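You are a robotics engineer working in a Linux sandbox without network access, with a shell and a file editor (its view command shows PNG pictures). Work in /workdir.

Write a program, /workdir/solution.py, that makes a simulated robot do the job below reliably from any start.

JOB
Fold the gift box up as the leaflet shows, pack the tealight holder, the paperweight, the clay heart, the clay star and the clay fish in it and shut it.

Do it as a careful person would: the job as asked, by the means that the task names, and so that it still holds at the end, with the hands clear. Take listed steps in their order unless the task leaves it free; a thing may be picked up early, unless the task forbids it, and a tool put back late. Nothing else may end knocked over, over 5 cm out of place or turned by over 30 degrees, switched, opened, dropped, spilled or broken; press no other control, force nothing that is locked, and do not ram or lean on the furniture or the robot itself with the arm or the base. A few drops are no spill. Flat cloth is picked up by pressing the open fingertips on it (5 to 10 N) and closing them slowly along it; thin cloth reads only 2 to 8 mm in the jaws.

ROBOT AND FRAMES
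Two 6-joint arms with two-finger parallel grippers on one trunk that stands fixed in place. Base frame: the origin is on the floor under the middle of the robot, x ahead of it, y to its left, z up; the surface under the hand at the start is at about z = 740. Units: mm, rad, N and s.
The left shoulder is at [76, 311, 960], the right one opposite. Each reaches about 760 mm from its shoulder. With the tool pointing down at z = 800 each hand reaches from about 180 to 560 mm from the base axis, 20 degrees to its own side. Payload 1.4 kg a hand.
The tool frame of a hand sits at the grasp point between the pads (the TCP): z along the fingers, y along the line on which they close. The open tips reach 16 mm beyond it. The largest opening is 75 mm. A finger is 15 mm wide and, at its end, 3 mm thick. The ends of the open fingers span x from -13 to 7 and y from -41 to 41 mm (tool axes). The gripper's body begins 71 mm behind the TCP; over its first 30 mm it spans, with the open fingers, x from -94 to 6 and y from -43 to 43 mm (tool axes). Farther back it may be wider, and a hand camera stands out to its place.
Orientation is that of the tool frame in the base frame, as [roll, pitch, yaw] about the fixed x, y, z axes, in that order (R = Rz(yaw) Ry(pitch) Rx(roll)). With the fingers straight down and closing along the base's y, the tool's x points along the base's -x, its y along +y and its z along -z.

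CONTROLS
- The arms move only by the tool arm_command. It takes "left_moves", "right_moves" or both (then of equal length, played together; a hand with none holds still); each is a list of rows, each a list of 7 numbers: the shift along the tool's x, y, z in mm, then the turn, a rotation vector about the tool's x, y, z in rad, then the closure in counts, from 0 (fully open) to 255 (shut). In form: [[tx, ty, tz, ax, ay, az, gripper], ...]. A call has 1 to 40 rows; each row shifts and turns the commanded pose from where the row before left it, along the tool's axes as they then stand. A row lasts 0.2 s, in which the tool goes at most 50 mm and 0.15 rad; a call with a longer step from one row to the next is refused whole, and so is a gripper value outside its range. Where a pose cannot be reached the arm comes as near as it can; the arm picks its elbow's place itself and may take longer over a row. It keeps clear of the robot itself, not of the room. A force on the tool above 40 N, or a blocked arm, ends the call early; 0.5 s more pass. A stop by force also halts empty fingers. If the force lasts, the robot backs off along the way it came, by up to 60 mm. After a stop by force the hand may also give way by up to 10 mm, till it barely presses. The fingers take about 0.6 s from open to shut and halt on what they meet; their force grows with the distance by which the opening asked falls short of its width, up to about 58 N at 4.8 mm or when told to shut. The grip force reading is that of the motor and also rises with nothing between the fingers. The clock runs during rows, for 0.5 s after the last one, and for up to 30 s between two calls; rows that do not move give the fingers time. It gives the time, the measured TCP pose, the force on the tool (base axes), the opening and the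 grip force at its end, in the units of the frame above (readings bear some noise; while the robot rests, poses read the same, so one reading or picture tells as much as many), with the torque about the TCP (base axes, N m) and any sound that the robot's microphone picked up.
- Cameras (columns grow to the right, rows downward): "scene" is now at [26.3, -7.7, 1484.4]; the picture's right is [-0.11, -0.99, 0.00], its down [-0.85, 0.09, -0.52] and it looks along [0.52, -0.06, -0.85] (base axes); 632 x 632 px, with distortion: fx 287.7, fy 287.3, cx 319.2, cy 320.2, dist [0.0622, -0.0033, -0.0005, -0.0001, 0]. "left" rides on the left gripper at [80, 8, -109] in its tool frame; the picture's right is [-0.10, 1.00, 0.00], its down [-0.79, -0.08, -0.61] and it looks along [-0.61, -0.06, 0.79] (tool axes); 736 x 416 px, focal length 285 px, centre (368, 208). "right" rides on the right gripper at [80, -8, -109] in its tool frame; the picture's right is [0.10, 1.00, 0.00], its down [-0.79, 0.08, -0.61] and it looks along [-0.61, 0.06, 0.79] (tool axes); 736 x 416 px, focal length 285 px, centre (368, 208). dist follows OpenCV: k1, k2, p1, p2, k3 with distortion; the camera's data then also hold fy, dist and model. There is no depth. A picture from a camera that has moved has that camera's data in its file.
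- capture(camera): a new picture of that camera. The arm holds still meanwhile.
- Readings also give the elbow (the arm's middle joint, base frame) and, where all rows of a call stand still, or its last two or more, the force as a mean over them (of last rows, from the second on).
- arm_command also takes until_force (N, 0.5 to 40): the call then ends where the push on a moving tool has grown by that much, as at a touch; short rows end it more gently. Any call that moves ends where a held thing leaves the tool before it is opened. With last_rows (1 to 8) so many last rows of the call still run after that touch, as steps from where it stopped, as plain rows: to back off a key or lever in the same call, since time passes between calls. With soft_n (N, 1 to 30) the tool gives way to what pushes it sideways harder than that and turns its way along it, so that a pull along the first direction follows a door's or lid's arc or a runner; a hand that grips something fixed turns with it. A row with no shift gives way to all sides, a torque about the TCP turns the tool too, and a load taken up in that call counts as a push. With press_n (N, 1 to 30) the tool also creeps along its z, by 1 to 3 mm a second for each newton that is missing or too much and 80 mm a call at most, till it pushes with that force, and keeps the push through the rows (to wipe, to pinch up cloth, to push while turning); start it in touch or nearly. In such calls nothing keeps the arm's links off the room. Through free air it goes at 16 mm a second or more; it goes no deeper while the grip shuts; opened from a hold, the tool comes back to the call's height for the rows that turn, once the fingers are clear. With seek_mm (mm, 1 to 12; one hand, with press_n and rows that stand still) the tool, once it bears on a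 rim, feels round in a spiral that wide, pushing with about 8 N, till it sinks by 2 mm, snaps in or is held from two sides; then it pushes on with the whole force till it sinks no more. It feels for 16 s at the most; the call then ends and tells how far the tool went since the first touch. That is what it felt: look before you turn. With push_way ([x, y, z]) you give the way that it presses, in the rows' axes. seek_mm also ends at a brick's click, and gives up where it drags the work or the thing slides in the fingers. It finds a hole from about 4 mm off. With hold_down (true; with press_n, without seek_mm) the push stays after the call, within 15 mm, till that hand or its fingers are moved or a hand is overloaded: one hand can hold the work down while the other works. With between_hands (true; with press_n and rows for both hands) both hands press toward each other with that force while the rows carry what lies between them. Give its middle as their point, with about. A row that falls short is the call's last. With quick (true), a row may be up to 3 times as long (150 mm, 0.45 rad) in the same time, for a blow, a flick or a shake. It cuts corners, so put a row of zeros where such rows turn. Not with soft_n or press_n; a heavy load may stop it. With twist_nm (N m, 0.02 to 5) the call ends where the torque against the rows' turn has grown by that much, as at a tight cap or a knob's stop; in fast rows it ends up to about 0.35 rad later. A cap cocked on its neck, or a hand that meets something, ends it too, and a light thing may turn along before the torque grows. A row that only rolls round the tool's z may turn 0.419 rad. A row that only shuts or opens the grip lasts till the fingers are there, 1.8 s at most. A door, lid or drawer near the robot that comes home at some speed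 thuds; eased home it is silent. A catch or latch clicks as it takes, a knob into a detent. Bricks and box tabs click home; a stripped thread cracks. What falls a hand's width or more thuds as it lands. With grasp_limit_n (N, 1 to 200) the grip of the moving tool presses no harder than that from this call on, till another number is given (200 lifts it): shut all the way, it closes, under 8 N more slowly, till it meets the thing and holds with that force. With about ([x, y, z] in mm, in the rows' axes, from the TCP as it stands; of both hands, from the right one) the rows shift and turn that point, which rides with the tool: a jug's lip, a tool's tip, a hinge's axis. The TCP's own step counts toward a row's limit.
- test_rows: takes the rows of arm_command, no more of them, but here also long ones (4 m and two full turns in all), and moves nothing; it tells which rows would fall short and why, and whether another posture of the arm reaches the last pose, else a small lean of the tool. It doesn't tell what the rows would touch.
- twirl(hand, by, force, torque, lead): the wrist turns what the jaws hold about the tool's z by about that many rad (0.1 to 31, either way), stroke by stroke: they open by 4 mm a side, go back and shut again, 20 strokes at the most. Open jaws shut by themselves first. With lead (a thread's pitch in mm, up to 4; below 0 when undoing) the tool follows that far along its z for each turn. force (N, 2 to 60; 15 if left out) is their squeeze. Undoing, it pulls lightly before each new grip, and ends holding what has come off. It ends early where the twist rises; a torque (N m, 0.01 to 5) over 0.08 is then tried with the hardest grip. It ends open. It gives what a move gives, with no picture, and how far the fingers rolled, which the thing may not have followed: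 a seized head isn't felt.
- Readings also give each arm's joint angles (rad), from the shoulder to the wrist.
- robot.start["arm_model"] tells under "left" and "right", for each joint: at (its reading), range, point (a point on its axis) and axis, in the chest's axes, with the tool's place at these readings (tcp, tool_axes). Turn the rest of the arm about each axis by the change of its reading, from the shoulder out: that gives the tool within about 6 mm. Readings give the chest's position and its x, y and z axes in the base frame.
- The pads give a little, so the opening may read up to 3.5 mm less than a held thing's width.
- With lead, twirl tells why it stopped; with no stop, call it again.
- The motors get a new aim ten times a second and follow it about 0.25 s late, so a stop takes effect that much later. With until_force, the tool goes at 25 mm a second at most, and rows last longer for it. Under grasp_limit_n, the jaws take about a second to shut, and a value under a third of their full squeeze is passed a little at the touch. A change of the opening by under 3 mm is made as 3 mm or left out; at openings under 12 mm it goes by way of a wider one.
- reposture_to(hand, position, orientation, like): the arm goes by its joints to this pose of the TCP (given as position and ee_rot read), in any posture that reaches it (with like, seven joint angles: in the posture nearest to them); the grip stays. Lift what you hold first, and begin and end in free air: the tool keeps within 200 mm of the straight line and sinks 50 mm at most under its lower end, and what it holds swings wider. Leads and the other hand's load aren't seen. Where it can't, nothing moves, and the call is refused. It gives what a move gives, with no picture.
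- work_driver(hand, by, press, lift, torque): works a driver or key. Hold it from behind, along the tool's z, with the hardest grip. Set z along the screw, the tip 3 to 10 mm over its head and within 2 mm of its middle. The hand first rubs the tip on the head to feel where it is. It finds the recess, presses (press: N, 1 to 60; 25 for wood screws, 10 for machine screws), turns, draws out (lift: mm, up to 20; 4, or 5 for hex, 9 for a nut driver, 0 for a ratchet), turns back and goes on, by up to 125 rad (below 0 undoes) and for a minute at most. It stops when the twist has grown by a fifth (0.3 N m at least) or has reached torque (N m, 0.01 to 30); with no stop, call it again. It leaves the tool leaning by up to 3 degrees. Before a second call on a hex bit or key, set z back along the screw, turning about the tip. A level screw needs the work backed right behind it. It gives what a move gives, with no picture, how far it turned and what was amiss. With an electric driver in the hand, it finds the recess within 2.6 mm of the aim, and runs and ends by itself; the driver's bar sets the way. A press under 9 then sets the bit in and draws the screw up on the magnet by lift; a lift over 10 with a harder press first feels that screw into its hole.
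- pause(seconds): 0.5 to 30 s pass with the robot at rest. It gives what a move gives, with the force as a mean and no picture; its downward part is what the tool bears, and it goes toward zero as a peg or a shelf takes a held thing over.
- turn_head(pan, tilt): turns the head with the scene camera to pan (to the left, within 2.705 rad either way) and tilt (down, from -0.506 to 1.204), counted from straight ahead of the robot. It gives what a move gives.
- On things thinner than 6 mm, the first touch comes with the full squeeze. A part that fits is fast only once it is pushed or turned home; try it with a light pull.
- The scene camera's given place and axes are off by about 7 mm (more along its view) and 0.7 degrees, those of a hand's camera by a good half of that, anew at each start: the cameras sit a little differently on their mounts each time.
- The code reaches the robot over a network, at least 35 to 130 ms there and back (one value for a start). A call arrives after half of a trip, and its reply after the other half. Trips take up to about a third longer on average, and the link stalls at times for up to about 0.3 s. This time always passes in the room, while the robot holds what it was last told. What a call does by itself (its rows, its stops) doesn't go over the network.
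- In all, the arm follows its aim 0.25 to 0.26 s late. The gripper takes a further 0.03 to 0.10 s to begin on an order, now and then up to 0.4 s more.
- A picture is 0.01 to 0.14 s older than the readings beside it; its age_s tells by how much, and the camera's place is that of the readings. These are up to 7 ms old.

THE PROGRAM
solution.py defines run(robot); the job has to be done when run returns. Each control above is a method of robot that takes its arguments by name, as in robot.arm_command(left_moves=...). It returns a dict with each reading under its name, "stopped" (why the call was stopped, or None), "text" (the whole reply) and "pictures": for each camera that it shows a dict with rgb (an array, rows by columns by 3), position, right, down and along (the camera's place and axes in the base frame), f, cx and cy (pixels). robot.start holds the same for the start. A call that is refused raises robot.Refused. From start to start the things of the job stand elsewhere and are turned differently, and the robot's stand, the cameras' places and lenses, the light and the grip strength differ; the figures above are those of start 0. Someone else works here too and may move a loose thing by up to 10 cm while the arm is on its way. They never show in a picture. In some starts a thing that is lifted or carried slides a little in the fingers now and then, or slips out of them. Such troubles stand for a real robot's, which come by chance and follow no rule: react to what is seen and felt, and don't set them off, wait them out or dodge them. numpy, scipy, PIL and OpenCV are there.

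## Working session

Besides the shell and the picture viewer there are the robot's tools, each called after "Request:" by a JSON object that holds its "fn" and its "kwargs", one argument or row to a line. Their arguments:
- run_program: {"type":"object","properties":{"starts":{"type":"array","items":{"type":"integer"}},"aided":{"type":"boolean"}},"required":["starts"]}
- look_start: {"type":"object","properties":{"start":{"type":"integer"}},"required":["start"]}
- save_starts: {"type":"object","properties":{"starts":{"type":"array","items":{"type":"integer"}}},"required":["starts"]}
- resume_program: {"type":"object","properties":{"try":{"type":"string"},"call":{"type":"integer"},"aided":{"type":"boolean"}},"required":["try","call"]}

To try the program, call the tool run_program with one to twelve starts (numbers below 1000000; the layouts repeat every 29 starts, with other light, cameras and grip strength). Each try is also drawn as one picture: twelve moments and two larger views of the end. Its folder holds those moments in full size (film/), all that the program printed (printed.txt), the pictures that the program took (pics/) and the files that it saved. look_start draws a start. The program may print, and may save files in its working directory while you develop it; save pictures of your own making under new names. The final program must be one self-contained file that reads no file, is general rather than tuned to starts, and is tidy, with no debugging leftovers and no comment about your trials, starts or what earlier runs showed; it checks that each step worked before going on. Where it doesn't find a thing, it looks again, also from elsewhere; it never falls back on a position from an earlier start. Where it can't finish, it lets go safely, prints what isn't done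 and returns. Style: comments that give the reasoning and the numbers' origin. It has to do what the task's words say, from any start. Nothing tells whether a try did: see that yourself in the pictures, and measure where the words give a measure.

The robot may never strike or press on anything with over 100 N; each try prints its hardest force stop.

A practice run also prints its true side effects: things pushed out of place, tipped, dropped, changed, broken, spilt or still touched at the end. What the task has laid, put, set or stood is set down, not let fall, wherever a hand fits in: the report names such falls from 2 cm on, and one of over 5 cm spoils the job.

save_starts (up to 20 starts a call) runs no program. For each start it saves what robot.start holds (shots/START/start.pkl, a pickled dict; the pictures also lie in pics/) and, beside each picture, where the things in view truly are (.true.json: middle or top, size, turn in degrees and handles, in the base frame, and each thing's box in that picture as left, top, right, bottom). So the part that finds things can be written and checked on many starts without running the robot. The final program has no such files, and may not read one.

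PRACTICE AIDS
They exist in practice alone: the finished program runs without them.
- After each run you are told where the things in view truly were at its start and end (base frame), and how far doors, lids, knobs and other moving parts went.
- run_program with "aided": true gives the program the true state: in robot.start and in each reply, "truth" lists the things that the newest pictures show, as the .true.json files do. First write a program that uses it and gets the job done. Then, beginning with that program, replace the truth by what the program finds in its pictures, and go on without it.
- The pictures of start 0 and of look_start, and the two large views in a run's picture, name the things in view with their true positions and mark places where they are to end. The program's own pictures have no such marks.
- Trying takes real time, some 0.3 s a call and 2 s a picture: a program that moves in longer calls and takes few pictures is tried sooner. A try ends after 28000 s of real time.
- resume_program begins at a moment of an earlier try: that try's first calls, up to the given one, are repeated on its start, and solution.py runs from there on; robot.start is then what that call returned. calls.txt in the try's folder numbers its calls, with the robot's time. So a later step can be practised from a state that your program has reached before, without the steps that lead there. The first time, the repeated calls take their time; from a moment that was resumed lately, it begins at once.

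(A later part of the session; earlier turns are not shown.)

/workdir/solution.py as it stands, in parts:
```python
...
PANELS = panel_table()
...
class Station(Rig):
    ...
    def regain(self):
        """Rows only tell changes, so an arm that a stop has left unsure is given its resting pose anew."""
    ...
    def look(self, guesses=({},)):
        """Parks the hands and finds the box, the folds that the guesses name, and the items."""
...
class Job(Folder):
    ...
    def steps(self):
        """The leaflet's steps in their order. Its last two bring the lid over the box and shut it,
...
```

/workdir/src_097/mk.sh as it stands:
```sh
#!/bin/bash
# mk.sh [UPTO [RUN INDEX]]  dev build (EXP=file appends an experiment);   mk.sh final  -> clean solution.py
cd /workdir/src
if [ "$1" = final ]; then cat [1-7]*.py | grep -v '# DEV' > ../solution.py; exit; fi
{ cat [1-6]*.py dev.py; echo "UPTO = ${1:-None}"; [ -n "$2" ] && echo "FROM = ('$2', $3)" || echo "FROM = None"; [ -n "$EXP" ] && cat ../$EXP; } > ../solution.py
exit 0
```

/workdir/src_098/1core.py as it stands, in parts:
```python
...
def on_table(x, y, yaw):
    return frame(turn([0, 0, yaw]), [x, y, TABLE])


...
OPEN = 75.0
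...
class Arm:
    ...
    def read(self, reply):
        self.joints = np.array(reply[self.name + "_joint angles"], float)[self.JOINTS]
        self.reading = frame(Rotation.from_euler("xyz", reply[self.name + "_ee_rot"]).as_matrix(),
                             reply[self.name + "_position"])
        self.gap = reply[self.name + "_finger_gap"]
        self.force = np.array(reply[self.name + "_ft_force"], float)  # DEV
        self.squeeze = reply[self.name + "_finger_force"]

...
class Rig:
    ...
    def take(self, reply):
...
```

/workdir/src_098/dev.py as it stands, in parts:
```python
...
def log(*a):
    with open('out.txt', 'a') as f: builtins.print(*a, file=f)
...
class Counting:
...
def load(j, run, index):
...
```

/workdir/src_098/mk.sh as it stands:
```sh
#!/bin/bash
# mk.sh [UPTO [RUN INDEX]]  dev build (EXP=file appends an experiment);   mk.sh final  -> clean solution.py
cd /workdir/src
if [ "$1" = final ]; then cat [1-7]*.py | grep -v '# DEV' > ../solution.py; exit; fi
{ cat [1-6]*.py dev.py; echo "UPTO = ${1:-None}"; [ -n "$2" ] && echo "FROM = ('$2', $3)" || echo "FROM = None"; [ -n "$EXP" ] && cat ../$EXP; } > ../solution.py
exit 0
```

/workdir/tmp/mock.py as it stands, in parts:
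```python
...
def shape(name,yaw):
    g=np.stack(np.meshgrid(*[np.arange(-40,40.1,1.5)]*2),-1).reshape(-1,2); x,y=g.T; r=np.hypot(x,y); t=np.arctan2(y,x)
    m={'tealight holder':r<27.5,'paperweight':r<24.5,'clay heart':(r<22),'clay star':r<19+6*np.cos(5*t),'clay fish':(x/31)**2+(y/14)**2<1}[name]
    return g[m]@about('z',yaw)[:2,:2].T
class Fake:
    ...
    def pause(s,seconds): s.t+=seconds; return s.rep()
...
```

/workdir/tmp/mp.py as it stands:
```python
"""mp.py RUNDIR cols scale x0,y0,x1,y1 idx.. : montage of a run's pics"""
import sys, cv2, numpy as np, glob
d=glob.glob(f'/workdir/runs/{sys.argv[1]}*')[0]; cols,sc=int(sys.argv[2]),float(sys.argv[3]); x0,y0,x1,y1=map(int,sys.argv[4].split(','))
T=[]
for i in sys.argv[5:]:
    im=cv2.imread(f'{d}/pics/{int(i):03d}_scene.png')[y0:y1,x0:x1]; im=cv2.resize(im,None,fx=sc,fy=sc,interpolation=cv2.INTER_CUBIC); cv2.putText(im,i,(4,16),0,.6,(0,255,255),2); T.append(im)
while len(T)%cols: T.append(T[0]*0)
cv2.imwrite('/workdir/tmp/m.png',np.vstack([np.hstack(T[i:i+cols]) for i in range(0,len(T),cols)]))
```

View /workdir/tmp/m.png

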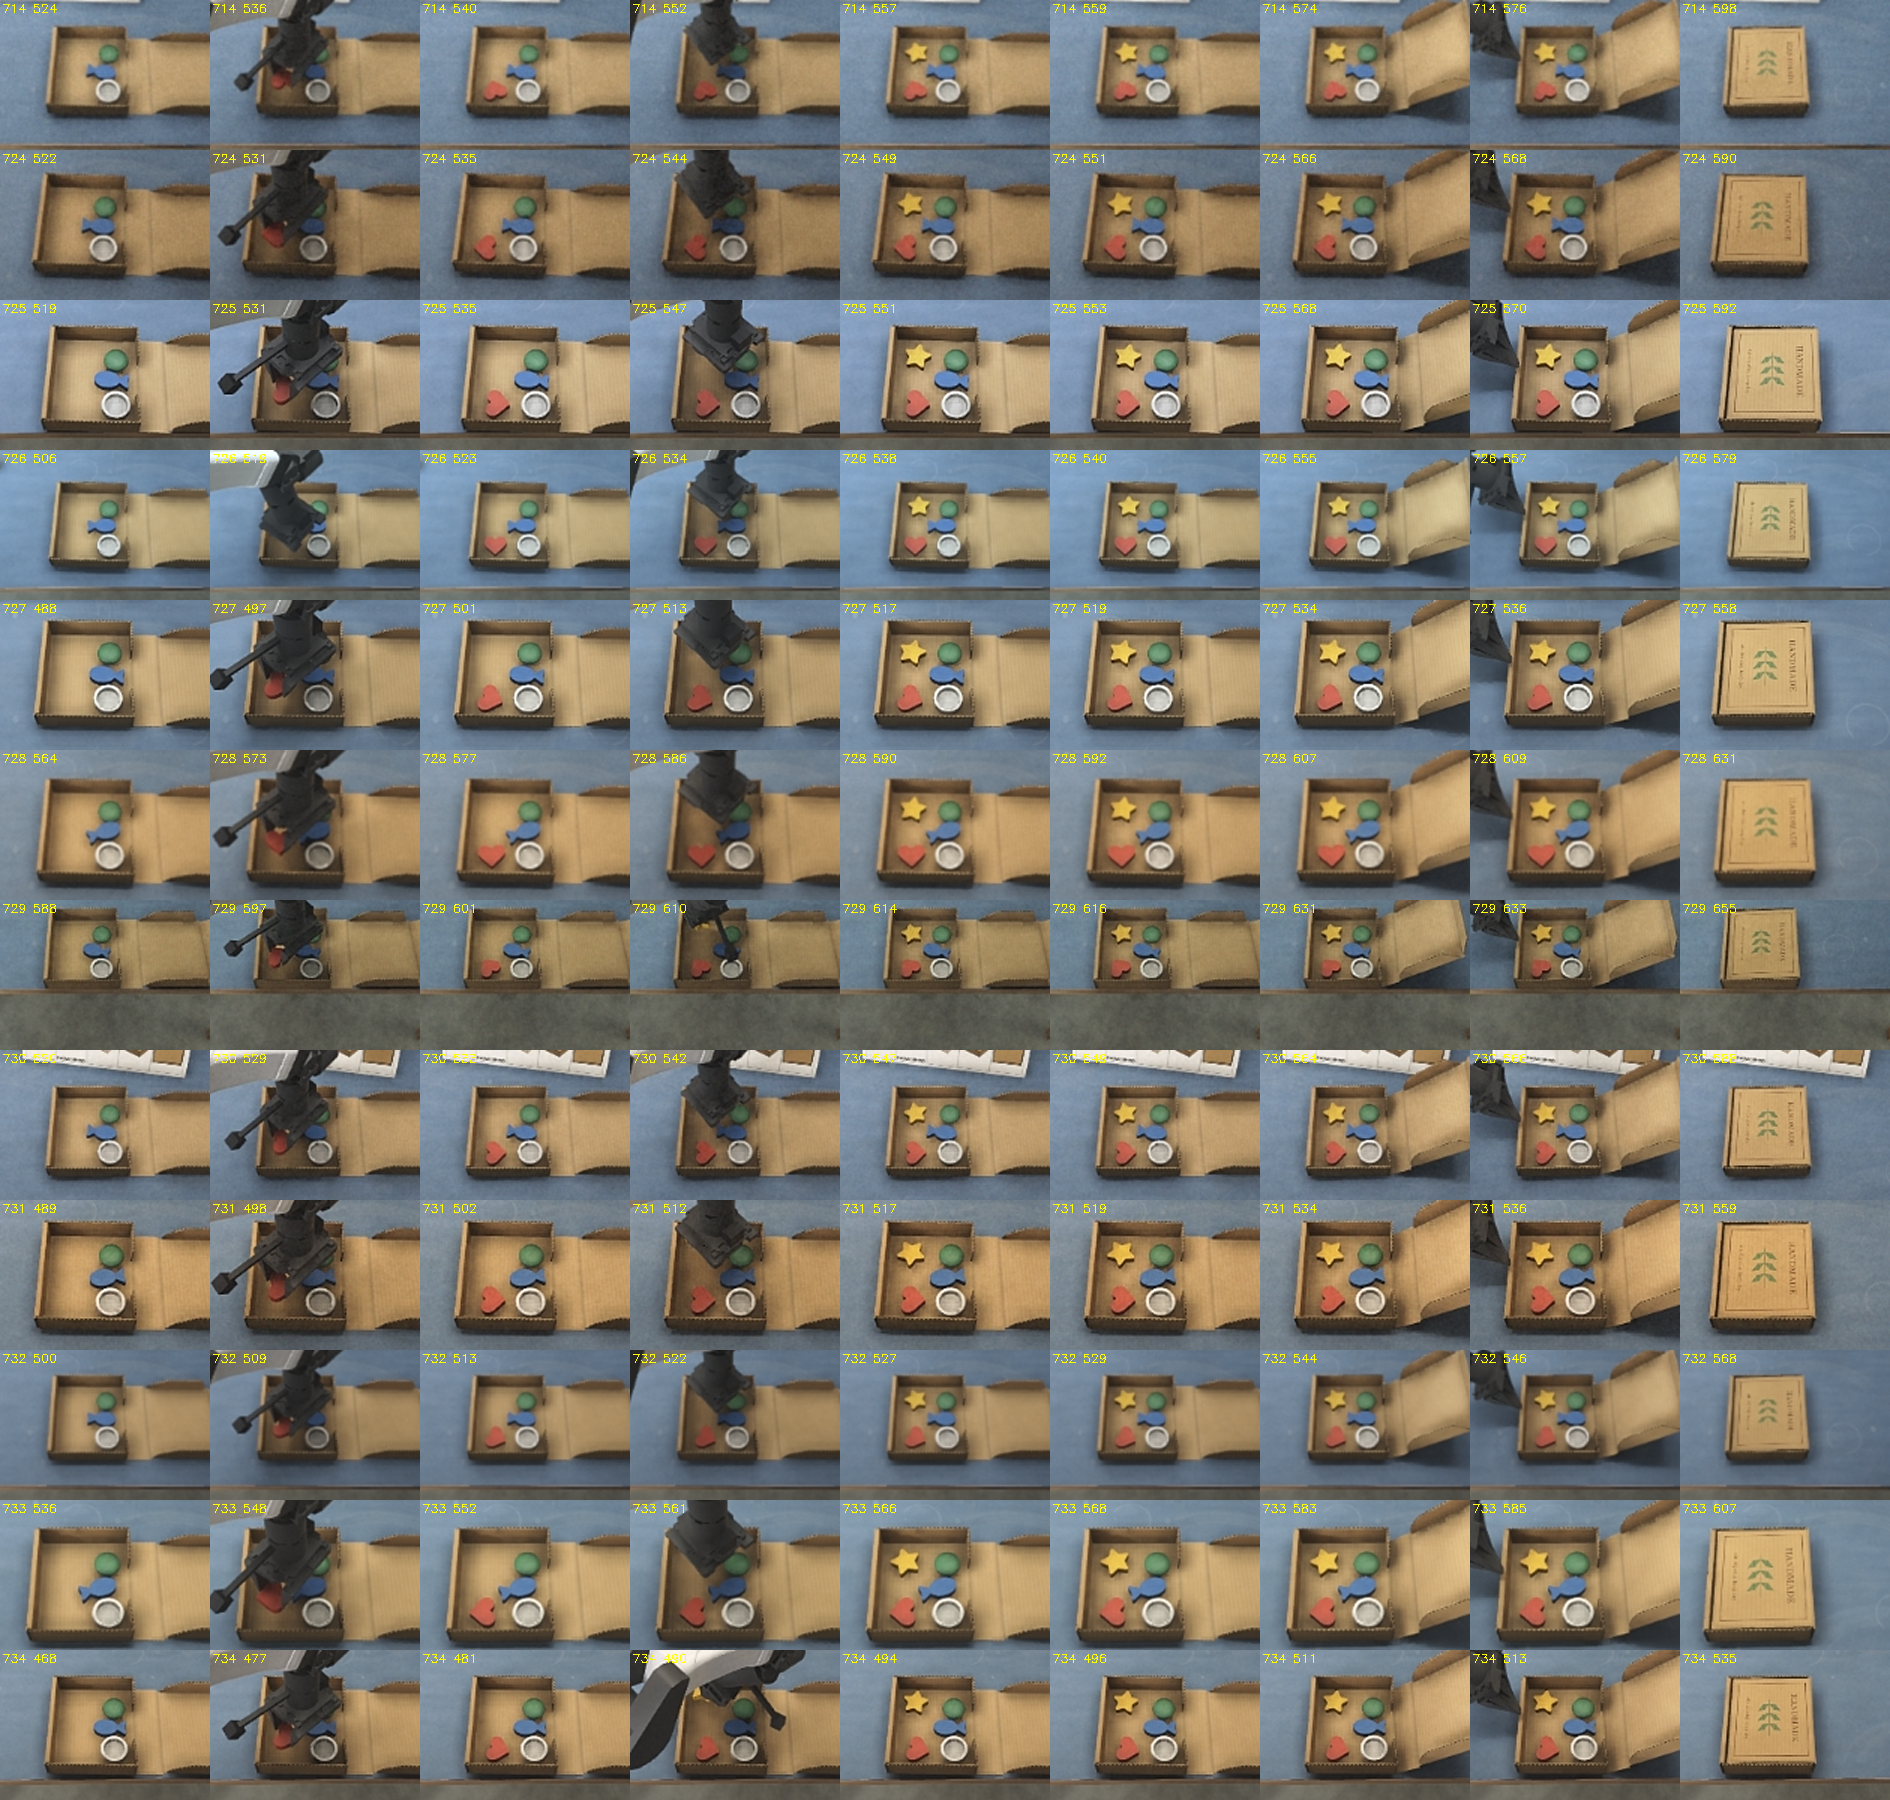

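```bash
cd /workdir && grep -n -iE "stopp|left the tool|fell short|short|reposture" runs/100_start724/calls.txt | head; echo; grep -n -iE "stopp|left the tool|reposture" runs/100_start728/calls.txt | head; head -c 900 runs/100_start728/calls.txt; echo; cat runs/100_start728/printed.txt; cat src/dev.py; grep -n "out of reach" -B 22 -A 6 src/1core.py
```

```text
325:325 840.5 s reposture_to
326:326 841.3 s reposture_to
342:342 908.6 s reposture_to
343:343 909.4 s reposture_to

376:376 991.2 s reposture_to
377:377 992.2 s reposture_to
485:485 1336.9 s reposture_to
486:486 1337.7 s reposture_to
1 4.5 s arm_command
2 5.7 s turn_head
3 5.7 s capture
4 12.2 s arm_command
5 13.3 s pause
6 13.4 s capture
7 18.3 s arm_command
8 19.4 s pause
9 19.5 s capture
10 22.8 s arm_command
11 23.9 s pause
12 24.0 s capture
13 27.5 s arm_command
14 28.6 s pause
15 28.7 s capture
16 32.5 s arm_command
17 33.6 s pause
18 33.6 s capture
19 37.5 s arm_command
20 38.6 s pause
21 38.7 s capture
22 45.3 s arm_command
23 46.4 s pause
24 47.5 s pause
25 47.6 s capture
26 51.9 s arm_command
27 53.0 s pause
28 53.1 s capture
29 56.7 s arm_command
30 57.8 s pause
31 57.9 s capture
32 61.7 s arm_command
33 62.8 s pause
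34 62.9 s capture
35 71.1 s arm_command
36 71.2 s capture
37 78.7 s arm_command
38 79.8 s pause
39 79.8 s capture
40 84.9 s arm_command
41 86.0 s pause
42 86.1 s capture
43 89.1 s arm_command
44 90.2 s pause
45 90.3 s capture
46 95.1 s arm_command
47 96.2 s pause
48 96.3 s capture
49 99.5 s ar
Trouble: stopped in row 6 (left hand): the held thing left the tool; the commanded pose is now the measured one
The box is folded, packed and shut.


import pickle, glob, os, builtins, time, traceback
np.set_printoptions(precision=1, suppress=True, linewidth=170)
LOG = []
def log(*a):
    with open('out.txt', 'a') as f: builtins.print(*a, file=f)
LONG = {'right side': 'near side', 'left side': 'far side', 'right front ear': 'near front ear', 'left front ear': 'far front ear', 'right back ear': 'near back ear', 'left back ear': 'far back ear', 'front wall': 'front', 'wall top': 'top', 'inner wall': 'inner', 'back wall': 'back', 'lid': 'lid', 'lid flap': 'flap', 'right lid wing': 'near wing', 'left lid wing': 'far wing'}
def print(*a): pass
def ab(n): return ''.join(w[0] for w in n.split()) if ' ' in n else n
def th_of(reply): return {t['name']: t for t in reply.get('truth', [])}
def ang(reply): return {LONG[k[9:]]: t['now'] for k, t in th_of(reply).items() if 'now' in t}
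def keep(j, camera, reply):
    j.shot = reply
    LOG.append((camera, dict(box=j.box, angles=dict(j.angles), cam=j.scene_camera, state={a.name: (a.pose @ a.mount) for a in j.arms.values()}), reply))
def true_box(j, reply):
    b = th_of(reply).get('gift box')
    if not b: return ''
    if not hasattr(j, 'off'): j.off = j.box[:2, 3] - b['centre'][:2]
    return f"err {j.box[:2, 3] - j.off - b['centre'][:2]} {(np.degrees(yaw_of(j.box)) - b['yaw']) % 360 - 180:.1f}" + (f" tilt {b['tilt']}" if b['tilt'] else '')
def true_item(j, name):
    t = th_of(j.shot).get(name)
    return t and hasattr(j, 'off') and f"err {j.items[name].middle[:2] - j.off - t['centre'][:2]}"
def seen(j, loose, misfit):
    A = ang(j.shot)
    log(f" look {j.reply['time']:.0f} box {j.box[:2, 3]} {np.degrees(yaw_of(j.box)):.1f}", true_box(j, j.shot), f"fit {misfit:.3f}", *[f"{ab(n)}={j.angles[n]:.0f}({A.get(n, '')})" for n in loose], 'no:' + ','.join(n[-5:] for n in ITEMS if n not in j.items) if len(j.items) < 5 else '')
def changes(j):
    A = ang(j.reply); old = getattr(j, 'last_ang', {}); j.last_ang = {**old, **A}
    return ' '.join(f"{ab(n)}={v}" for n, v in A.items() if abs(v - old.get(n, 0)) > 1.5)
def note(j, what, arm, aim, extra=None, tilt=False):
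    A = ang(j.reply); old = getattr(j, 'last_ang', {}); j.last_ang = {**old, **A}
    miss = arm.miss(aim) @ j.box[:3, :3]
    if what == 'hover' and norm(miss) < 6: return
    log(f"    {what} {arm.name[0]} miss {miss}", '' if extra is None else f"x {extra @ j.box[:3, :3]}", f"gap {arm.gap} {arm.squeeze}", f"tilt {np.degrees(turn_of(aim.pose[:3, :3] @ arm.pose[:3, :3].T)) @ j.box[:3, :3]}" if tilt else '', *[f"{ab(n)}={v}" for n, v in A.items() if abs(v - old.get(n, 0)) > 1.5], true_box(j, j.reply) if what in ('tuck', 'dwelt', 'met', 'pushed', 'home') else '', f"y {j.box[1, 3]:.0f}" if what in ('tuck', 'home') else '', reach_of(j) if what in ('tuck', 'met') and j.angles['back'] > 20 else '')
def reach_of(j):
    A = j.last_ang; p, on, inn = underside('flap', 0, back=A['back'], lid=A['lid'], flap=A['flap']); d = carry(inv(j.box) @ j.left.pose, tip_of(j.left.pose[:3, :3], j.box[:3, 1], j.left.gap)) - p
    return f"r {d @ on:.0f} in {d @ inn:.1f}"
class Counting:
    def __init__(s, robot): s.r = robot; s.n = 0; s.start = robot.start; s.Refused = robot.Refused
    def __getattr__(s, k):
        f = getattr(s.r, k)
        def g(*a, **kw):
            s.n += 1; return f(*a, **kw)
        return g
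def mark(j, index):
    d = {k: v for k, v in j.__dict__.items() if k not in ('robot', 'reply', 'shot', 'left', 'right', 'arms', 'parked', 'table', 'items')}
    d.update(items={n: tuple(i) for n, i in j.items.items()}, arms={n: a.__dict__ for n, a in j.arms.items()}, parked=[a.name for a in j.parked], table=j.table and {**j.table.__dict__, 'bare': j.table.bare.__dict__}, calls=j.robot.n)
    pickle.dump(d, open(f'state_{index}.pkl', 'wb'))
def load(j, run, index):
    d = pickle.load(open(glob.glob(f'/workdir/runs/{run}*/state_{index}.pkl')[0], 'rb'))
    for n, a in d.pop('arms').items(): j.arms[n].__dict__.update(a)
    j.items = {n: Item(*i) for n, i in d.pop('items').items()}
    j.parked = {j.arms[n] for n in d.pop('parked')}; j.table = Table.__new__(Table); j.table.__dict__.update(d.pop('table')); j.robot.n = d.pop('calls'); j.__dict__.update(d)
    if 'bare' in j.table.__dict__: v = View.__new__(View); v.__dict__.update(j.table.bare); j.table.bare = v
    elif index > 0:
        folder = glob.glob(f'/workdir/runs/{run}*/')[0]
        j.table = Table(View(pickle.load(open(folder + 'log.pkl', 'rb'))[0][2]['pictures']['scene'], j.scene_camera, j.casts['scene']), pickle.load(open(folder + 'state_1.pkl', 'rb'))['box'])
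def run(robot):
    j = Job(Counting(robot)); steps = j.steps(); t0 = time.time()
    if FROM:
        hits = [d for d in glob.glob(f'/workdir/runs/{FROM[0]}*') for m in re.finditer(rf'== {FROM[1]} .*call \d+, (\d+) s', open(d + '/out.txt').read()) if abs(int(m[1]) - robot.start['time']) < 4]
        log('from', hits); load(j, os.path.basename(hits[0]), FROM[1])
    try:
        for index, (name, step) in list(enumerate(steps))[FROM[1] if FROM else 0:UPTO]:
            mark(j, index); log(f"== {index} {name} (call {j.robot.n}, {j.reply['time']:.0f} s, real {time.time() - t0:.0f}, near {getattr(j, 'nearest', 0):.0f})"); j.nearest = 999
            step()
        mark(j, index + 1); log(f"== DONE call {j.robot.n} real {time.time() - t0:.0f}")
    except Exception as e:
        log('== FAILED', repr(e) if isinstance(e, Trouble) else traceback.format_exc()[-900:])
    pickle.dump(LOG, open('log.pkl', 'wb'))
299-            arm.aim_joints = arm.solve(arm.aim, arm.aim_joints, arm.push)[0]
300-            goals[arm] = arm.chain(arm.wound(arm.aim_joints, arm.push))[0]
301-        near = apart(*[a.balls(a.aim_joints, a.opening) for a in self.arms.values()]); self.nearest = min(near, getattr(self, "nearest", 999))  # DEV
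302-        ways = [inv(arm.command) @ goal for arm, goal in goals.items()]
303-        for left in range(int(max(max(norm(way[:3, 3]) / 49, norm(turn_of(way)) / .148) for way in ways)) + 1, 0, -1):
304-            rows.append({})
305-            for arm, goal in goals.items():
306-                way = inv(arm.command) @ goal
307-                row = np.r_[way[:3, 3], turn_of(way)] / left
308-                arm.command = arm.command @ small(row)
309-                rows[-1][arm.name + "_moves"] = [*row.tolist(), closure(arm.opening)]
310-        return rows
311-
312-    def play(self, tracks, carrying=False, **options):
313-        """Runs lists of Aims together, one list an arm."""
314-        steps = [{arm: track[min(index, len(track) - 1)] for arm, track in tracks.items()}
315-                 for index in range(max(map(len, tracks.values())))]
316-        rows = [(index, row) for index, aims in enumerate(steps) for row in self.rows(aims)]
317-        for first in range(0, len(rows), 40):
318-            part = [row for _, row in rows[first:first + 40]]
319-            self.take(self.robot.arm_command(**{key: [row[key] for row in part] for key in part[0]}, **options))
320-            stopped = self.reply["stopped"] or ""
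321:            if not stopped and "out of reach" not in self.reply["text"]:
322-                continue
323:            row = re.search(r"row (\d+)", stopped or self.reply["text"].split("out of reach")[1])
324-            index = rows[min(first + int(row.group(1) if row else 1), len(rows)) - 1][0]
325-            wanted = {arm: Aim(arm.aim, arm.opening, arm.push) for arm in self.arms.values()} | steps[index]
326-            # A stop makes both hands' commands the measured poses; a row that falls short keeps its push.
327-            for arm in self.arms.values() if stopped else tracks:
328-                arm.settle(wanted[arm].push * (not stopped))
329-                self.unsure.add(arm)
330-            if carrying or "left the tool" not in stopped:
331:                raise Trouble(stopped or "a pose was out of reach")
332-            # Card that yields between the jaws counts as a lost load, so the pushes are built up again.
333-            self.play({arm: self.track(arm, aim, 9) for arm, aim in wanted.items()}, **options)
334-            return self.play({arm: [aims[arm] for aims in steps[index:]] for arm in tracks}, **options)
335-
336-    @staticmethod
337-    def track(arm, goals, step=25.0):
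```

```bash
cd /workdir && sed -n '305,350p' runs/100_start724/calls.txt | tr '\n' ';'; echo; ls runs/100_start724/pics | grep png | awk -F_ '$1>=315 && $1<=385' | tr '\n' ' '; echo; sed -n '360,380p;470,490p' runs/100_start728/calls.txt | tr '\n' ';'; echo;  ls runs/100_start728/pics | grep png | awk -F_ '$1>=495 && $1<=550' | tr '\n' ' '; grep -n "def steps" -A 40 src/6lid.py
```

```text
305 788.8 s arm_command;306 790.0 s arm_command;307 791.5 s arm_command;308 792.4 s arm_command;309 793.6 s arm_command;310 794.9 s arm_command;311 797.1 s arm_command;312 800.4 s arm_command;313 802.5 s arm_command;314 810.1 s arm_command;315 812.1 s arm_command;316 814.6 s pause;317 816.8 s arm_command;318 822.4 s arm_command;319 824.6 s arm_command;320 827.1 s pause;321 829.5 s arm_command;322 831.6 s arm_command;323 833.8 s arm_command;324 839.8 s arm_command;325 840.5 s reposture_to;326 841.3 s reposture_to;327 841.3 s capture;328 852.8 s arm_command;329 852.9 s capture;330 855.5 s arm_command;331 859.3 s arm_command;332 872.7 s arm_command;333 873.5 s arm_command;334 874.8 s arm_command;335 876.6 s arm_command;336 884.6 s arm_command;337 884.6 s capture;338 895.6 s arm_command;339 897.2 s arm_command;340 899.7 s arm_command;341 907.9 s arm_command;342 908.6 s reposture_to;343 909.4 s reposture_to;344 909.5 s capture;345 920.6 s arm_command;346 920.7 s capture;347 923.5 s arm_command;348 927.3 s arm_command;349 940.7 s arm_command;350 941.5 s arm_command;
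315_scene.png 323_scene.png 325_scene.png 363_scene.png 365_scene.png 373_scene.png 380_scene.png 382_scene.png 
360 950.7 s arm_command;361 951.7 s arm_command;362 952.9 s arm_command;363 954.3 s arm_command;364 956.5 s arm_command;365 961.8 s arm_command;366 963.8 s arm_command;367 966.4 s pause;368 968.6 s arm_command;369 974.3 s arm_command;370 976.5 s arm_command;371 979.1 s pause;372 981.5 s arm_command;373 983.8 s arm_command;374 986.0 s arm_command;375 990.4 s arm_command;376 991.2 s reposture_to;377 992.2 s reposture_to;378 992.3 s capture;379 1006.0 s arm_command;380 1006.1 s capture;470 1297.9 s arm_command;471 1300.2 s arm_command;472 1308.2 s arm_command;473 1308.3 s capture;474 1316.3 s arm_command;475 1317.3 s pause;476 1317.4 s capture;477 1319.7 s arm_command;478 1321.5 s arm_command;479 1324.7 s arm_command;480 1326.0 s arm_command;481 1328.0 s arm_command;482 1330.0 s arm_command;483 1332.4 s arm_command;484 1336.1 s arm_command;485 1336.9 s reposture_to;486 1337.7 s reposture_to;487 1337.8 s capture;488 1344.8 s arm_command;489 1345.9 s pause;490 1346.0 s capture;
497_scene.png 499_scene.png 510_scene.png 513_left.png 524_scene.png 527_left.png 533_scene.png 537_scene.png 540_right.png 546_scene.png 550_scene.png 200:    def steps(self):
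201-        """The leaflet's steps in their order. Its last two bring the lid over the box and shut it,
202-        so the items go in before them."""
203-        steps = [("find the blank", self.survey)]
204-        steps += [(f"find the {arm.name} arm's errors", partial(self.calibrate, arm)) for arm in self.arms.values()]
205-        steps += [("look at the blank", self.look), ("slide the blank into reach", self.centre)]
206-        steps += [(f"fold the {name} up", partial(self.fold_up, name, 150, 76)) for name in ("near side", "far side")]
207-        steps += [(f"fold the {side} {end} ear in", partial(self.fold_ear, f"{side} {end} ear"))
208-                  for end in ("front", "back") for side in ("near", "far")]
209-        steps += [("roll the front wall", self.fold_front)]
210-        # The wings lean in, so that they find their way; the flap stays springy, so that it holds the lid shut.
211-        steps += [(f"fold the {name} up", partial(self.fold_up, name, angle, enough))
212-                  for name, angle, enough in (("far wing", 158, 88), ("near wing", 158, 86), ("flap", 95, 35))]
213-        steps += [(f"pack the {name}", partial(self.pack, name)) for name in ITEMS]
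214-        return steps + [("check the packing", self.check_packing), ("shut the box", self.shut)]
```

```bash
cd /workdir && python3 tmp/mp.py 100_start728 3 2 140,250,470,420 510 524 533 && cp tmp/m.png tmp/m1.png && python3 tmp/mp.py 100_start724 3 2 140,250,470,420 325 363 382 && python3 -c "
import cv2,numpy as np
cv2.imwrite('/workdir/tmp/m.png',np.vstack([cv2.imread('/workdir/tmp/m1.png'),cv2.imread('/workdir/tmp/m.png')]))"; grep -n reposture runs/098_start714/calls.txt | head -8; grep -n capture runs/098_start714/calls.txt | awk -F: '$1>430 && $1<480' | tr '\n' ';'
```

```text
336:336 876.9 s reposture_to
337:337 877.8 s reposture_to
459:459 1259.2 s reposture_to
460:460 1260.1 s reposture_to
433:433 1187.3 s capture;435:435 1197.2 s capture;447:447 1226.4 s capture;450:450 1235.6 s capture;461:461 1260.2 s capture;464:464 1264.6 s capture;467:467 1268.2 s capture;470:470 1272.0 s capture;473:473 1276.1 s capture;476:476 1280.7 s capture;
```

View /workdir/tmp/m.png

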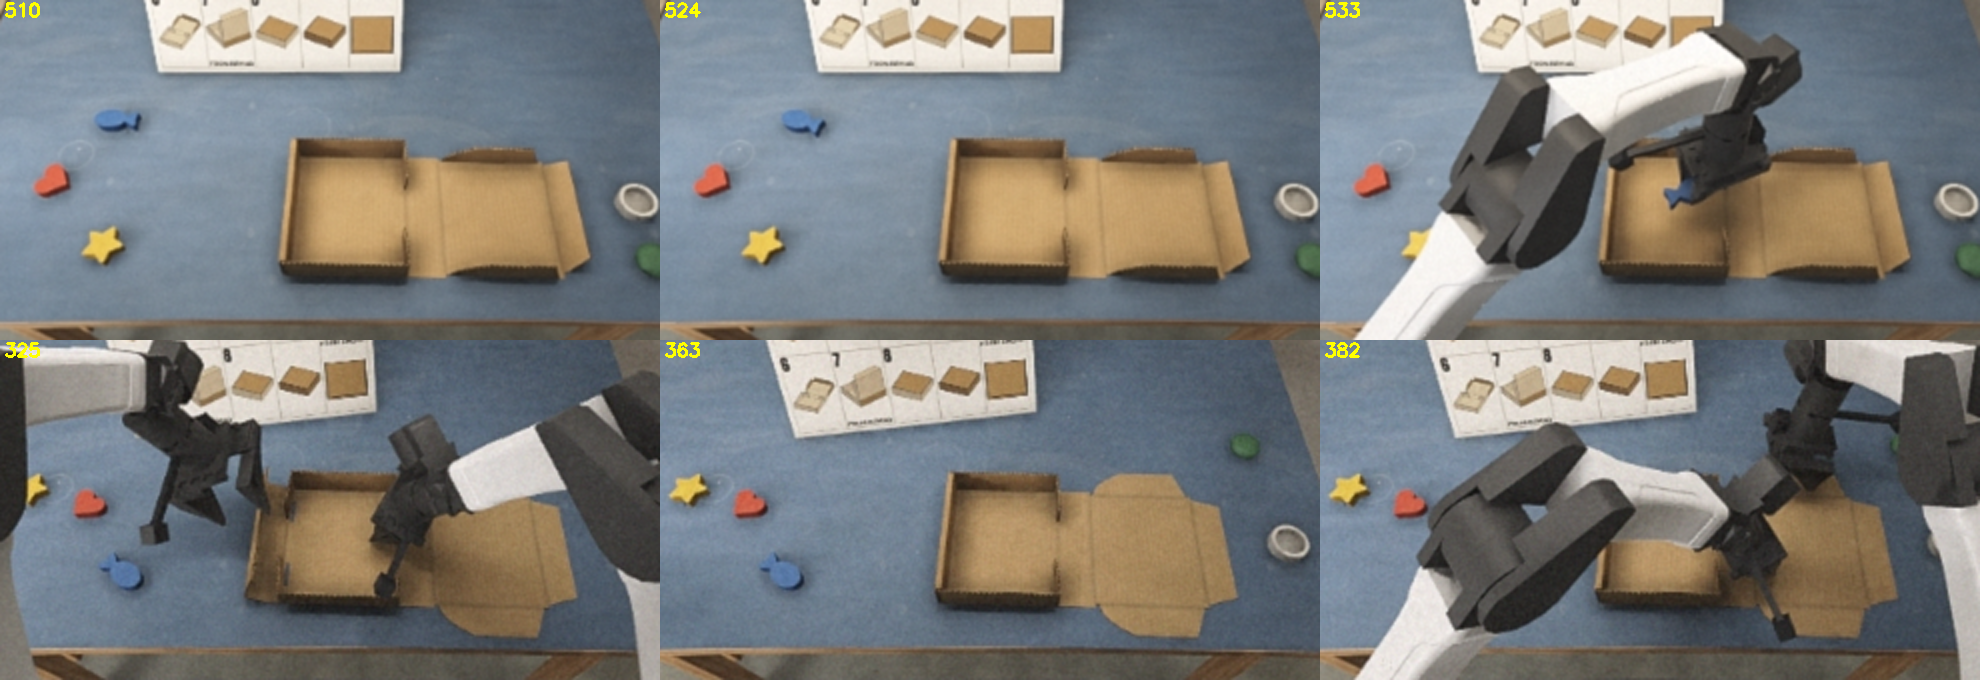

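```bash
cd /workdir && src/mk.sh 4 && tail -3 solution.py; grep -n "def shut" -A 45 src/6lid.py; grep -n "class Job" -A 12 src/6lid.py; grep -n "self\.[a-z_]* *=" src/5fold.py src/6lid.py
```

```text
    pickle.dump(LOG, open('log.pkl', 'wb'))
UPTO = 4
FROM = None
110:    def shut_lid(self):
111-        """The right hand pushes the lid over while the left holds the front wall. The left then takes the lid
112-        over by its flap, and the right backs the box up while the flap is bent in behind the front wall."""
113-        left, right = self.left, self.right
114-        hold, rise, hover, meet, tuck, home = self.choose(self.tuck_plans)[1][0].parts
115-        near, push = self.lid_push(max(50, self.angles["back"] + self.angles["lid"]), 140)
116-        self.travel_together({left: hold[0], right: near[0]})
117-        self.check_box()
118-        self.press(left, hold[1])
119-        self.move(right, near[1:], 14)
120-        self.move(right, push, 10)
121-        note(self, "pushed", right, push[-1])  # DEV
122-        self.move(left, [raised(hold[1], 5)] + rise + hover, 16)
123-        self.move(left, meet, 7)
124-        note(self, "met", left, meet[-1])  # DEV
125-        planned, behind, wall = self.box, stance(180, -15, -40), np.array([0, -90, 47.])
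126-        backing = self.touch(behind, wall)
127-        way = [self.touch(behind, np.array(place)) for place in ([0, -60, 135.], [0, -115, 90.], wall - 25 * FRONT)]
128-        self.move(right, way + [pushing(backing, 1.5 * self.box[:3, 1])], 14)
129-
130-        def backed(aim, step):
131-            """The right hand meets the left one's push, and tells where the box has got to."""
132-            push = max(1, -aim.push[:3] @ self.box[:3, 1])
133-            self.play({left: self.track(left, aim, step),
134-                       right: self.track(right, pushing(backing, push * self.box[:3, 1]), step)})
135-            self.box = self.box @ frame(origin=(carry(inv(self.box) @ right.pose, TIP)[1] - wall[1]) * FRONT)
136-
137-        def followed(aim, inward=0):
138-            return aim._replace(pose=self.box @ frame(origin=-inward * FRONT) @ inv(planned) @ aim.pose)
139-
140-        extra, inward = np.zeros(3), 0
141-        for aim in tuck:
142-            while True:
143-                backed(pushing(followed(aim, inward), extra), 4)
144-                extra = np.clip(left.make_up(extra, followed(aim, inward), 20, np.diag([0, 1, 1])),
145-                                [0, -6, -2], [0, 3, 2])
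146-                note(self, "tuck", left, followed(aim, inward), extra)  # DEV
147-                if left.miss(aim)[2] > -5:
148-                    break
149-                # The hand does not sink: the flap's edge stands on the front wall, and is pushed on until it drops in.
150-                inward += 1.5
151-                if inward > 15:
152-                    raise Trouble("the flap does not go in")
153-        backed(followed(home[0]), 6)
154-        note(self, "home", left, followed(home[0]))  # DEV
155-        self.move(left, [followed(aim) for aim in home[1:-1]], 5)
--
179:    def shut(self):
180-        def total():
181-            return self.angles["back"] + self.angles["lid"]
182-
183-        def action(_):
184-            if total() > 160:
185-                self.press_lid()
186-            elif self.angles["lid"] < 40:
187-                self.shut_lid()
188-            else:
189-                raise Trouble("the lid has sprung open")
190-
191-        def level(_):
192-            return self.angles["back"] > 80 and total() > 177.5 and self.misfit < .015
193-
194-        stages = ((0, 0), (14, 4), (28, 5), (40, 7), (6, 32), (48, 20),
195-                  (48, 34), (48, 52), (70, 55), (85, 65), (88, 78))
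196-        ajar = [{"back": back, "lid": lid, "flap": flap} for back, lid in stages for flap in (20, 55)]
197-        self.achieve("fold the back wall up", lambda _: self.angles["back"] > 25, self.raise_back, ajar[:12])
198-        self.achieve("shut the lid", level, action, ajar[6:] + [{"back": 88, "lid": 92, "flap": 88}])
199-
200-    def steps(self):
201-        """The leaflet's steps in their order. Its last two bring the lid over the box and shut it,
202-        so the items go in before them."""
203-        steps = [("find the blank", self.survey)]
204-        steps += [(f"find the {arm.name} arm's errors", partial(self.calibrate, arm)) for arm in self.arms.values()]
205-        steps += [("look at the blank", self.look), ("slide the blank into reach", self.centre)]
206-        steps += [(f"fold the {name} up", partial(self.fold_up, name, 150, 76)) for name in ("near side", "far side")]
207-        steps += [(f"fold the {side} {end} ear in", partial(self.fold_ear, f"{side} {end} ear"))
208-                  for end in ("front", "back") for side in ("near", "far")]
209-        steps += [("roll the front wall", self.fold_front)]
210-        # The wings lean in, so that they find their way; the flap stays springy, so that it holds the lid shut.
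211-        steps += [(f"fold the {name} up", partial(self.fold_up, name, angle, enough))
212-                  for name, angle, enough in (("far wing", 158, 88), ("near wing", 158, 86), ("flap", 95, 35))]
213-        steps += [(f"pack the {name}", partial(self.pack, name)) for name in ITEMS]
214-        return steps + [("check the packing", self.check_packing), ("shut the box", self.shut)]
5:class Job(Folder):
6-    def touch(self, axes, place, force=(0, 0, 0), opening=0.0):
7-        """The Aim that has the point between the fingertips at a place."""
8-        return pushing(Aim(self.box @ frame(axes, place - axes @ TIP), opening), self.box[:3, :3] @ force)
9-
10-    def lid_push(self, first, last):
11-        """Aims that come from behind and push the lid on; the angles are those of back wall and lid together."""
12-        axes, lid = stance(180, -15, -40), min(self.angles["lid"], first)
13-
14-        def aim(total, off=0):
15-            back = min(total - lid, 90)
16-            if total < 58:
17-                # The lid still overhangs, so its end rides on the finger's side.
src/5fold.py:86:        holds, self.box = {arm: self.slid(aim, goal) for arm, aim in holds.items()}, goal
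src/5fold.py:106:            self.box = on_table(x, y, 0)
src/5fold.py:112:        self.box = here
src/5fold.py:473:        self.clicked = False
src/6lid.py:135:            self.box = self.box @ frame(origin=(carry(inv(self.box) @ right.pose, TIP)[1] - wall[1]) * FRONT)
```

Request:
{"fn": "run_program", "kwargs": {
  "starts": [714],
  "aided": true
}}

```text
start 714: the program ran to its end; ended at 143 s after 68 calls; force stops 0; side effects: none; picture: runs/101_start714/film.png
truly, at the start (base frame, mm): gift box middle [412.0, 98.0, 741.0], turned -178.0 degrees; tealight holder middle [312.0, -414.0, 749.0], turned 127.0 degrees; gift box inside top [412.0, 97.0, 743.0], turned -178.0 degrees; paperweight middle [535.0, -299.0, 749.0], turned -63.0 degrees; clay heart middle [389.0, 496.0, 748.0], turned 177.0 degrees; clay star middle [292.0, 346.0, 748.0], turned -171.0 degrees; clay fish middle [554.0, 331.0, 748.0], turned 111.0 degrees; gift box lid flap middle [422.0, -223.0, 741.0], turned to 0.0 degrees (shut 90.0, open 0.0); gift box inner wall middle [407.0, 268.0, 741.0], turned to -0.0 degrees (shut 90.0, open 0.0); gift box right lid wing middle [307.0, -127.0, 741.0], turned to 0.0 degrees (shut 90.0, open 0.0); gift box lid middle [419.0, -121.0, 741.0], turned to 0.0 degrees (shut 90.0, open 0.0); gift box wall top middle [408.0, 240.0, 741.0], turned to -0.0 degrees (shut 90.0, open 0.0); gift box right front ear middle [287.0, 207.0, 741.0], turned to -0.0 degrees (shut 90.0, open 0.0); gift box left lid wing middle [531.0, -121.0, 741.0], turned to 0.0 degrees (shut 90.0, open 0.0); gift box front wall middle [409.0, 211.0, 741.0], turned to -0.0 degrees (shut 90.0, open 0.0)
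truly, at the end (base frame, mm): gift box middle [412.0, 98.0, 741.0], turned -178.0 degrees; tealight holder middle [312.0, -414.0, 749.0], turned 127.0 degrees; gift box inside top [412.0, 97.0, 743.0], turned -178.0 degrees; paperweight middle [535.0, -299.0, 749.0], turned -63.0 degrees; clay heart middle [389.0, 496.0, 748.0], turned 177.0 degrees; clay star middle [292.0, 346.0, 748.0], turned -171.0 degrees; clay fish middle [554.0, 331.0, 748.0], turned 111.0 degrees; gift box inner wall middle [407.0, 268.0, 741.0], turned to -0.0 degrees (shut 90.0, open 0.0); gift box wall top middle [408.0, 240.0, 741.0], turned to -0.0 degrees (shut 90.0, open 0.0); gift box right front ear middle [287.0, 207.0, 741.0], turned to -0.0 degrees (shut 90.0, open 0.0); gift box lid flap middle [422.0, -223.0, 741.0], turned to 0.0 degrees (shut 90.0, open 0.0); gift box front wall middle [409.0, 211.0, 741.0], turned to -0.0 degrees (shut 90.0, open 0.0); gift box right lid wing middle [307.0, -127.0, 741.0], turned to 0.0 degrees (shut 90.0, open 0.0); gift box left front ear middle [531.0, 215.0, 741.0], turned to -0.0 degrees (shut 90.0, open 0.0); gift box lid middle [419.0, -121.0, 741.0], turned to 0.0 degrees (shut 90.0, open 0.0)
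truly, parts that move: gift box lid flap turns from 90 (shut) to 0 (open) degrees: 0 at the start, 0 to 0 on the way, 0 at the end; gift box inner wall turns from 90 (shut) to 0 (open) degrees: -0 at the start, -0 to -0 on the way, -0 at the end; gift box right lid wing turns from 90 (shut) to 0 (open) degrees: 0 at the start, 0 to 0 on the way, 0 at the end; gift box lid turns from 90 (shut) to 0 (open) degrees: 0 at the start, 0 to 0 on the way, 0 at the end; gift box wall top turns from 90 (shut) to 0 (open) degrees: -0 at the start, -0 to -0 on the way, -0 at the end; gift box right front ear turns from 90 (shut) to 0 (open) degrees: -0 at the start, -0 to -0 on the way, -0 at the end; gift box left lid wing turns from 90 (shut) to 0 (open) degrees: 0 at the start, 0 to 0 on the way, 0 at the end; gift box front wall turns from 90 (shut) to 0 (open) degrees: -0 at the start, -0 to -0 on the way, -0 at the end
```

```bash
cd /workdir && cat > tmp/exp_up.py <<'EOF'
def run(robot):
    j = Job(Counting(robot)); load(j, '101_start714', 4); j.take(robot.pause(seconds=.5))
    for a in j.arms.values(): a.opening = 0 if a.gap < 5 else min(OPEN, a.gap); j.unsure.add(a)
    j.regain()
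    j.box = on_table(398.8, 15.6, np.radians(.5))
    for n in PANELS:
        if 'side' in n or 'ear' in n or n in ('front', 'top', 'inner'): j.angles[n] = 89
    j.angles.update({'far wing': 100, 'near wing': 100, 'flap': 40})
    j.ever_fallen.add('clay fish'); j.fallen.add('clay fish'); j.tries['clay fish'] = 1
    try:
        for n in ('far wing', 'near wing', 'flap', 'far back ear', 'near back ear'): j.look([{n: a} for a in range(0, 131, 5)])
        for name, step in j.steps()[-7:]:
            log('==', name); step()
        log('== DONE')
    except Exception as e:
        log('== FAILED', traceback.format_exc()[-900:])
EOF
EXP=tmp/exp_up.py src/mk.sh; python3 -c "import ast;ast.parse(open('solution.py').read())"; grep -n "def take" -A 12 src/1core.py
```

```text
283:    def take(self, reply):
284-        self.reply = reply
285-        self.clicked |= bool(re.search("heard:.*click", reply["text"]))
286-        for arm in self.arms.values():
287-            arm.read(reply)
288-        odd = [l for l in reply["text"].split("\n") if not l.startswith(("time", "left_", "right_", "chest", "head", "left joints", "right joints", "stops so", "stopped in"))]  # DEV
289-        for a in self.arms.values():  # DEV
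290-            if reply["stopped"] or norm((a.command - a.reading)[:3, 3]) > 47 + 3.3 * norm(a.push[:3]): log("  lead", a.name, round(norm((a.command - a.reading)[:3, 3])), a.push[:3], a.force)  # DEV
291-        if odd or reply["stopped"]: log("  !!", reply["time"], reply["stopped"], odd)  # DEV
292-
293-    def rows(self, aims):
294-        """The rows that take each arm to its Aim. The robot allows 50 mm and 0.15 rad a row."""
295-        goals, rows = {}, []
```

Request:
{"fn": "resume_program", "kwargs": {
  "try": "098_start714",
  "call": 460,
  "aided": true
}}

```text
start 714: the program ran to its end; ended at 1545 s after 175 calls; force stops 0; side effects: none; picture: runs/102_start714/film.png
truly, at the start (base frame, mm): gift box middle [412.0, 98.0, 741.0], turned -178.0 degrees; tealight holder middle [312.0, -414.0, 749.0], turned 127.0 degrees; gift box inside top [412.0, 97.0, 743.0], turned -178.0 degrees; paperweight middle [535.0, -299.0, 749.0], turned -63.0 degrees; clay heart middle [389.0, 496.0, 748.0], turned 177.0 degrees; clay star middle [292.0, 346.0, 748.0], turned -171.0 degrees; clay fish middle [554.0, 331.0, 748.0], turned 111.0 degrees; gift box lid flap middle [422.0, -223.0, 741.0], turned to 0.0 degrees (shut 90.0, open 0.0); gift box inner wall middle [407.0, 268.0, 741.0], turned to -0.0 degrees (shut 90.0, open 0.0); gift box right lid wing middle [307.0, -127.0, 741.0], turned to 0.0 degrees (shut 90.0, open 0.0); gift box lid middle [419.0, -121.0, 741.0], turned to 0.0 degrees (shut 90.0, open 0.0); gift box wall top middle [408.0, 240.0, 741.0], turned to -0.0 degrees (shut 90.0, open 0.0); gift box right front ear middle [287.0, 207.0, 741.0], turned to -0.0 degrees (shut 90.0, open 0.0); gift box left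 lid wing middle [531.0, -121.0, 741.0], turned to 0.0 degrees (shut 90.0, open 0.0); gift box front wall middle [409.0, 211.0, 741.0], turned to -0.0 degrees (shut 90.0, open 0.0)
truly, at the end (base frame, mm): gift box middle [391.0, 20.0, 741.0], turned 180.0 degrees; tealight holder middle [339.0, -22.0, 752.0], turned -172.0 degrees; gift box inside top [391.0, 19.0, 743.0], turned 180.0 degrees; paperweight middle [398.0, -402.0, 749.0], turned -83.0 degrees; clay heart middle [389.0, 496.0, 748.0], turned 177.0 degrees; clay star middle [292.0, 346.0, 748.0], turned -171.0 degrees; clay fish middle [390.0, -4.0, 751.0], turned 89.0 degrees; gift box lid flap middle [389.0, -292.0, 759.0], turned to 54.5 degrees (shut 90.0, open 0.0); gift box right lid wing middle [297.0, -201.0, 761.0], turned to 89.8 degrees (shut 90.0, open 0.0); gift box lid middle [389.0, -199.0, 742.0], turned to -0.1 degrees (shut 90.0, open 0.0); gift box left lid wing middle [480.0, -203.0, 761.0], turned to 93.2 degrees (shut 90.0, open 0.0); gift box wall top middle [392.0, 104.0, 793.0], turned to 82.8 degrees (shut 90.0, open 0.0); gift box front wall middle [392.0, 107.0, 767.0], turned to 89.5 degrees (shut 90.0, open 0.0)
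truly, parts that move: gift box lid flap turns from 90 (shut) to 0 (open) degrees: 0 at the start, -0.1 to 96 on the way, 54.5 at the end; gift box inner wall turns from 90 (shut) to 0 (open) degrees: -0 at the start, -0 to 108.8 on the way, 96.3 at the end; gift box right lid wing turns from 90 (shut) to 0 (open) degrees: 0 at the start, 0 to 152 on the way, 89.8 at the end; gift box lid turns from 90 (shut) to 0 (open) degrees: 0 at the start, -0.1 to 1.6 on the way, -0.1 at the end; gift box wall top turns from 90 (shut) to 0 (open) degrees: -0 at the start, -0.2 to 143.7 on the way, 82.8 at the end; gift box right front ear turns from 90 (shut) to 0 (open) degrees: -0 at the start, -24.1 to 147.1 on the way, 89.6 at the end; gift box left lid wing turns from 90 (shut) to 0 (open) degrees: 0 at the start, 0 to 159.5 on the way, 93.2 at the end; gift box front wall turns from 90 (shut) to 0 (open) degrees: -0 at the start, -0.1 to 90.2 on the way, 89.5 at the end
```

```bash
cd /workdir && cp tmp/final_100.py solution.py; cut -c1-220 runs/102_start714/out.txt | head -90; ls runs/102_start714/pics | grep png | tr '\n' ' '
```

```text
 look 1263 box [399.5  16.5] -0.0 err [-0.6  1.8] -0.0 fit 0.000 fw=95(93.2) 
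 look 1263 box [399.9  16.6] -0.2 err [-0.3  1.9] -0.2 fit 0.000 nw=86(89.8) 
 look 1263 box [400.3  15.2] -0.4 err [0.1 0.4] -0.4 fit 0.000 flap=55(54.5) 
 look 1263 box [400.2  15.2] -0.4 err [0.1 0.4] -0.4 fit 0.000 fbe=87() 
 look 1263 box [400.3  15.2] -0.4 err [0.2 0.4] -0.4 fit 0.000 nbe=89() 
== pack the clay fish
  item clay fish left [554.   63.8 740. ] [ 4.7 -4.   0. ] 1.13 38 12 [ 0.  0. -1.] err [ 2.9 -7. ]
  held 35.0 19.2 [-1.   0.2 -1.4]
  down 35.0 [ 1.9 -3.4 -1.4]
 look 1306 box [400.2  15.2] -0.4 err [0.  0.4] -0.4 fit 0.000 
== pack the tealight holder
  item tealight holder right [ 320.1 -420.   740. ] [-2.3  1.   0. ] 1.02 57 40 [ 0.  0. -1.] err [-1.  -0.8]
  held 54.3 17.0 [ 0.2  0.5 -0.5]
  down 54.3 [ 0.3  1.3 -0.3]
 look 1340 box [400.2  15.2] -0.4 err [0.1 0.5] -0.4 fit 0.000 no: fish,older
 look 1361 box [400.2  15.2] -0.4 err [0.1 0.5] -0.4 fit 0.000 no: fish,older
 look 1381 box [400.3  15.3] -0.4 err [0.2 0.5] -0.4 fit 0.000 no: fish,older
 look 1402 box [400.3  15.2] -0.4 err [0.1 0.5] -0.4 fit 0.000 no: fish,older
 look 1422 box [400.3  15.2] -0.4 err [0.2 0.5] -0.4 fit 0.000 no: fish,older
 look 1443 box [400.3  15.3] -0.4 err [0.2 0.5] -0.4 fit 0.000 no: fish,older
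 look 1463 box [400.3  15.2] -0.4 err [0.1 0.5] -0.4 fit 0.000 no: fish,older
 look 1484 box [400.2  15.2] -0.4 err [0.1 0.5] -0.4 fit 0.000 no: fish,older
 look 1504 box [400.2  15.2] -0.4 err [0.1 0.5] -0.4 fit 0.000 no: fish,older
 look 1524 box [400.2  15.2] -0.4 err [0.1 0.5] -0.4 fit 0.000 no: fish,older
 look 1545 box [400.3  15.2] -0.4 err [0.1 0.5] -0.4 fit 0.000 no:older
== FAILED Traceback (most recent call last):
  File "solution.py", line 2307, in run
    log('==', name); step()
                     ~~~~^^
  File "solution.py", line 1493, in pack
    raise Trouble(f"the {name} is not in the box")
<run_path>.Trouble: the tealight holder is not in the box

521_scene.png 522_scene.png 523_scene.png 524_scene.png 525_scene.png 529_left.png 535_scene.png 539_scene.png 542_right.png 548_scene.png 552_scene.png 555_right.png 558_right.png 561_right.png 564_right.png 566_scene.png 569_right.png 572_right.png 575_right.png 578_right.png 580_scene.png 583_right.png 586_right.png 589_right.png 592_right.png 594_scene.png 597_right.png 600_right.png 603_right.png 606_right.png 608_scene.png 611_right.png 614_right.png 617_right.png 620_right.png 622_scene.png 625_right.png 628_right.png 631_right.png 634_right.png 636_scene.png 639_right.png 642_right.png 645_right.png 648_right.png 650_scene.png 653_right.png 656_right.png 659_right.png 662_right.png 664_scene.png 667_right.png 670_right.png 673_right.png 676_right.png 678_scene.png 681_right.png 684_right.png 687_right.png 690_right.png 692_scene.png 
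```

```bash
cd /workdir && python3 tmp/mp.py 102_start714 2 6 260,310,380,390 539 552 && python3 -c "
import cv2,numpy as np
a=cv2.imread('/workdir/tmp/m.png'); b=np.hstack([cv2.imread('/workdir/runs/102_start714/pics/%d_right.png'%i) for i in (561,564)]); b=cv2.resize(b,(a.shape[1],int(b.shape[0]*a.shape[1]/b.shape[1])))
cv2.imwrite('/workdir/tmp/m.png',np.vstack([a,b]))"
```

```text
(no output)
```

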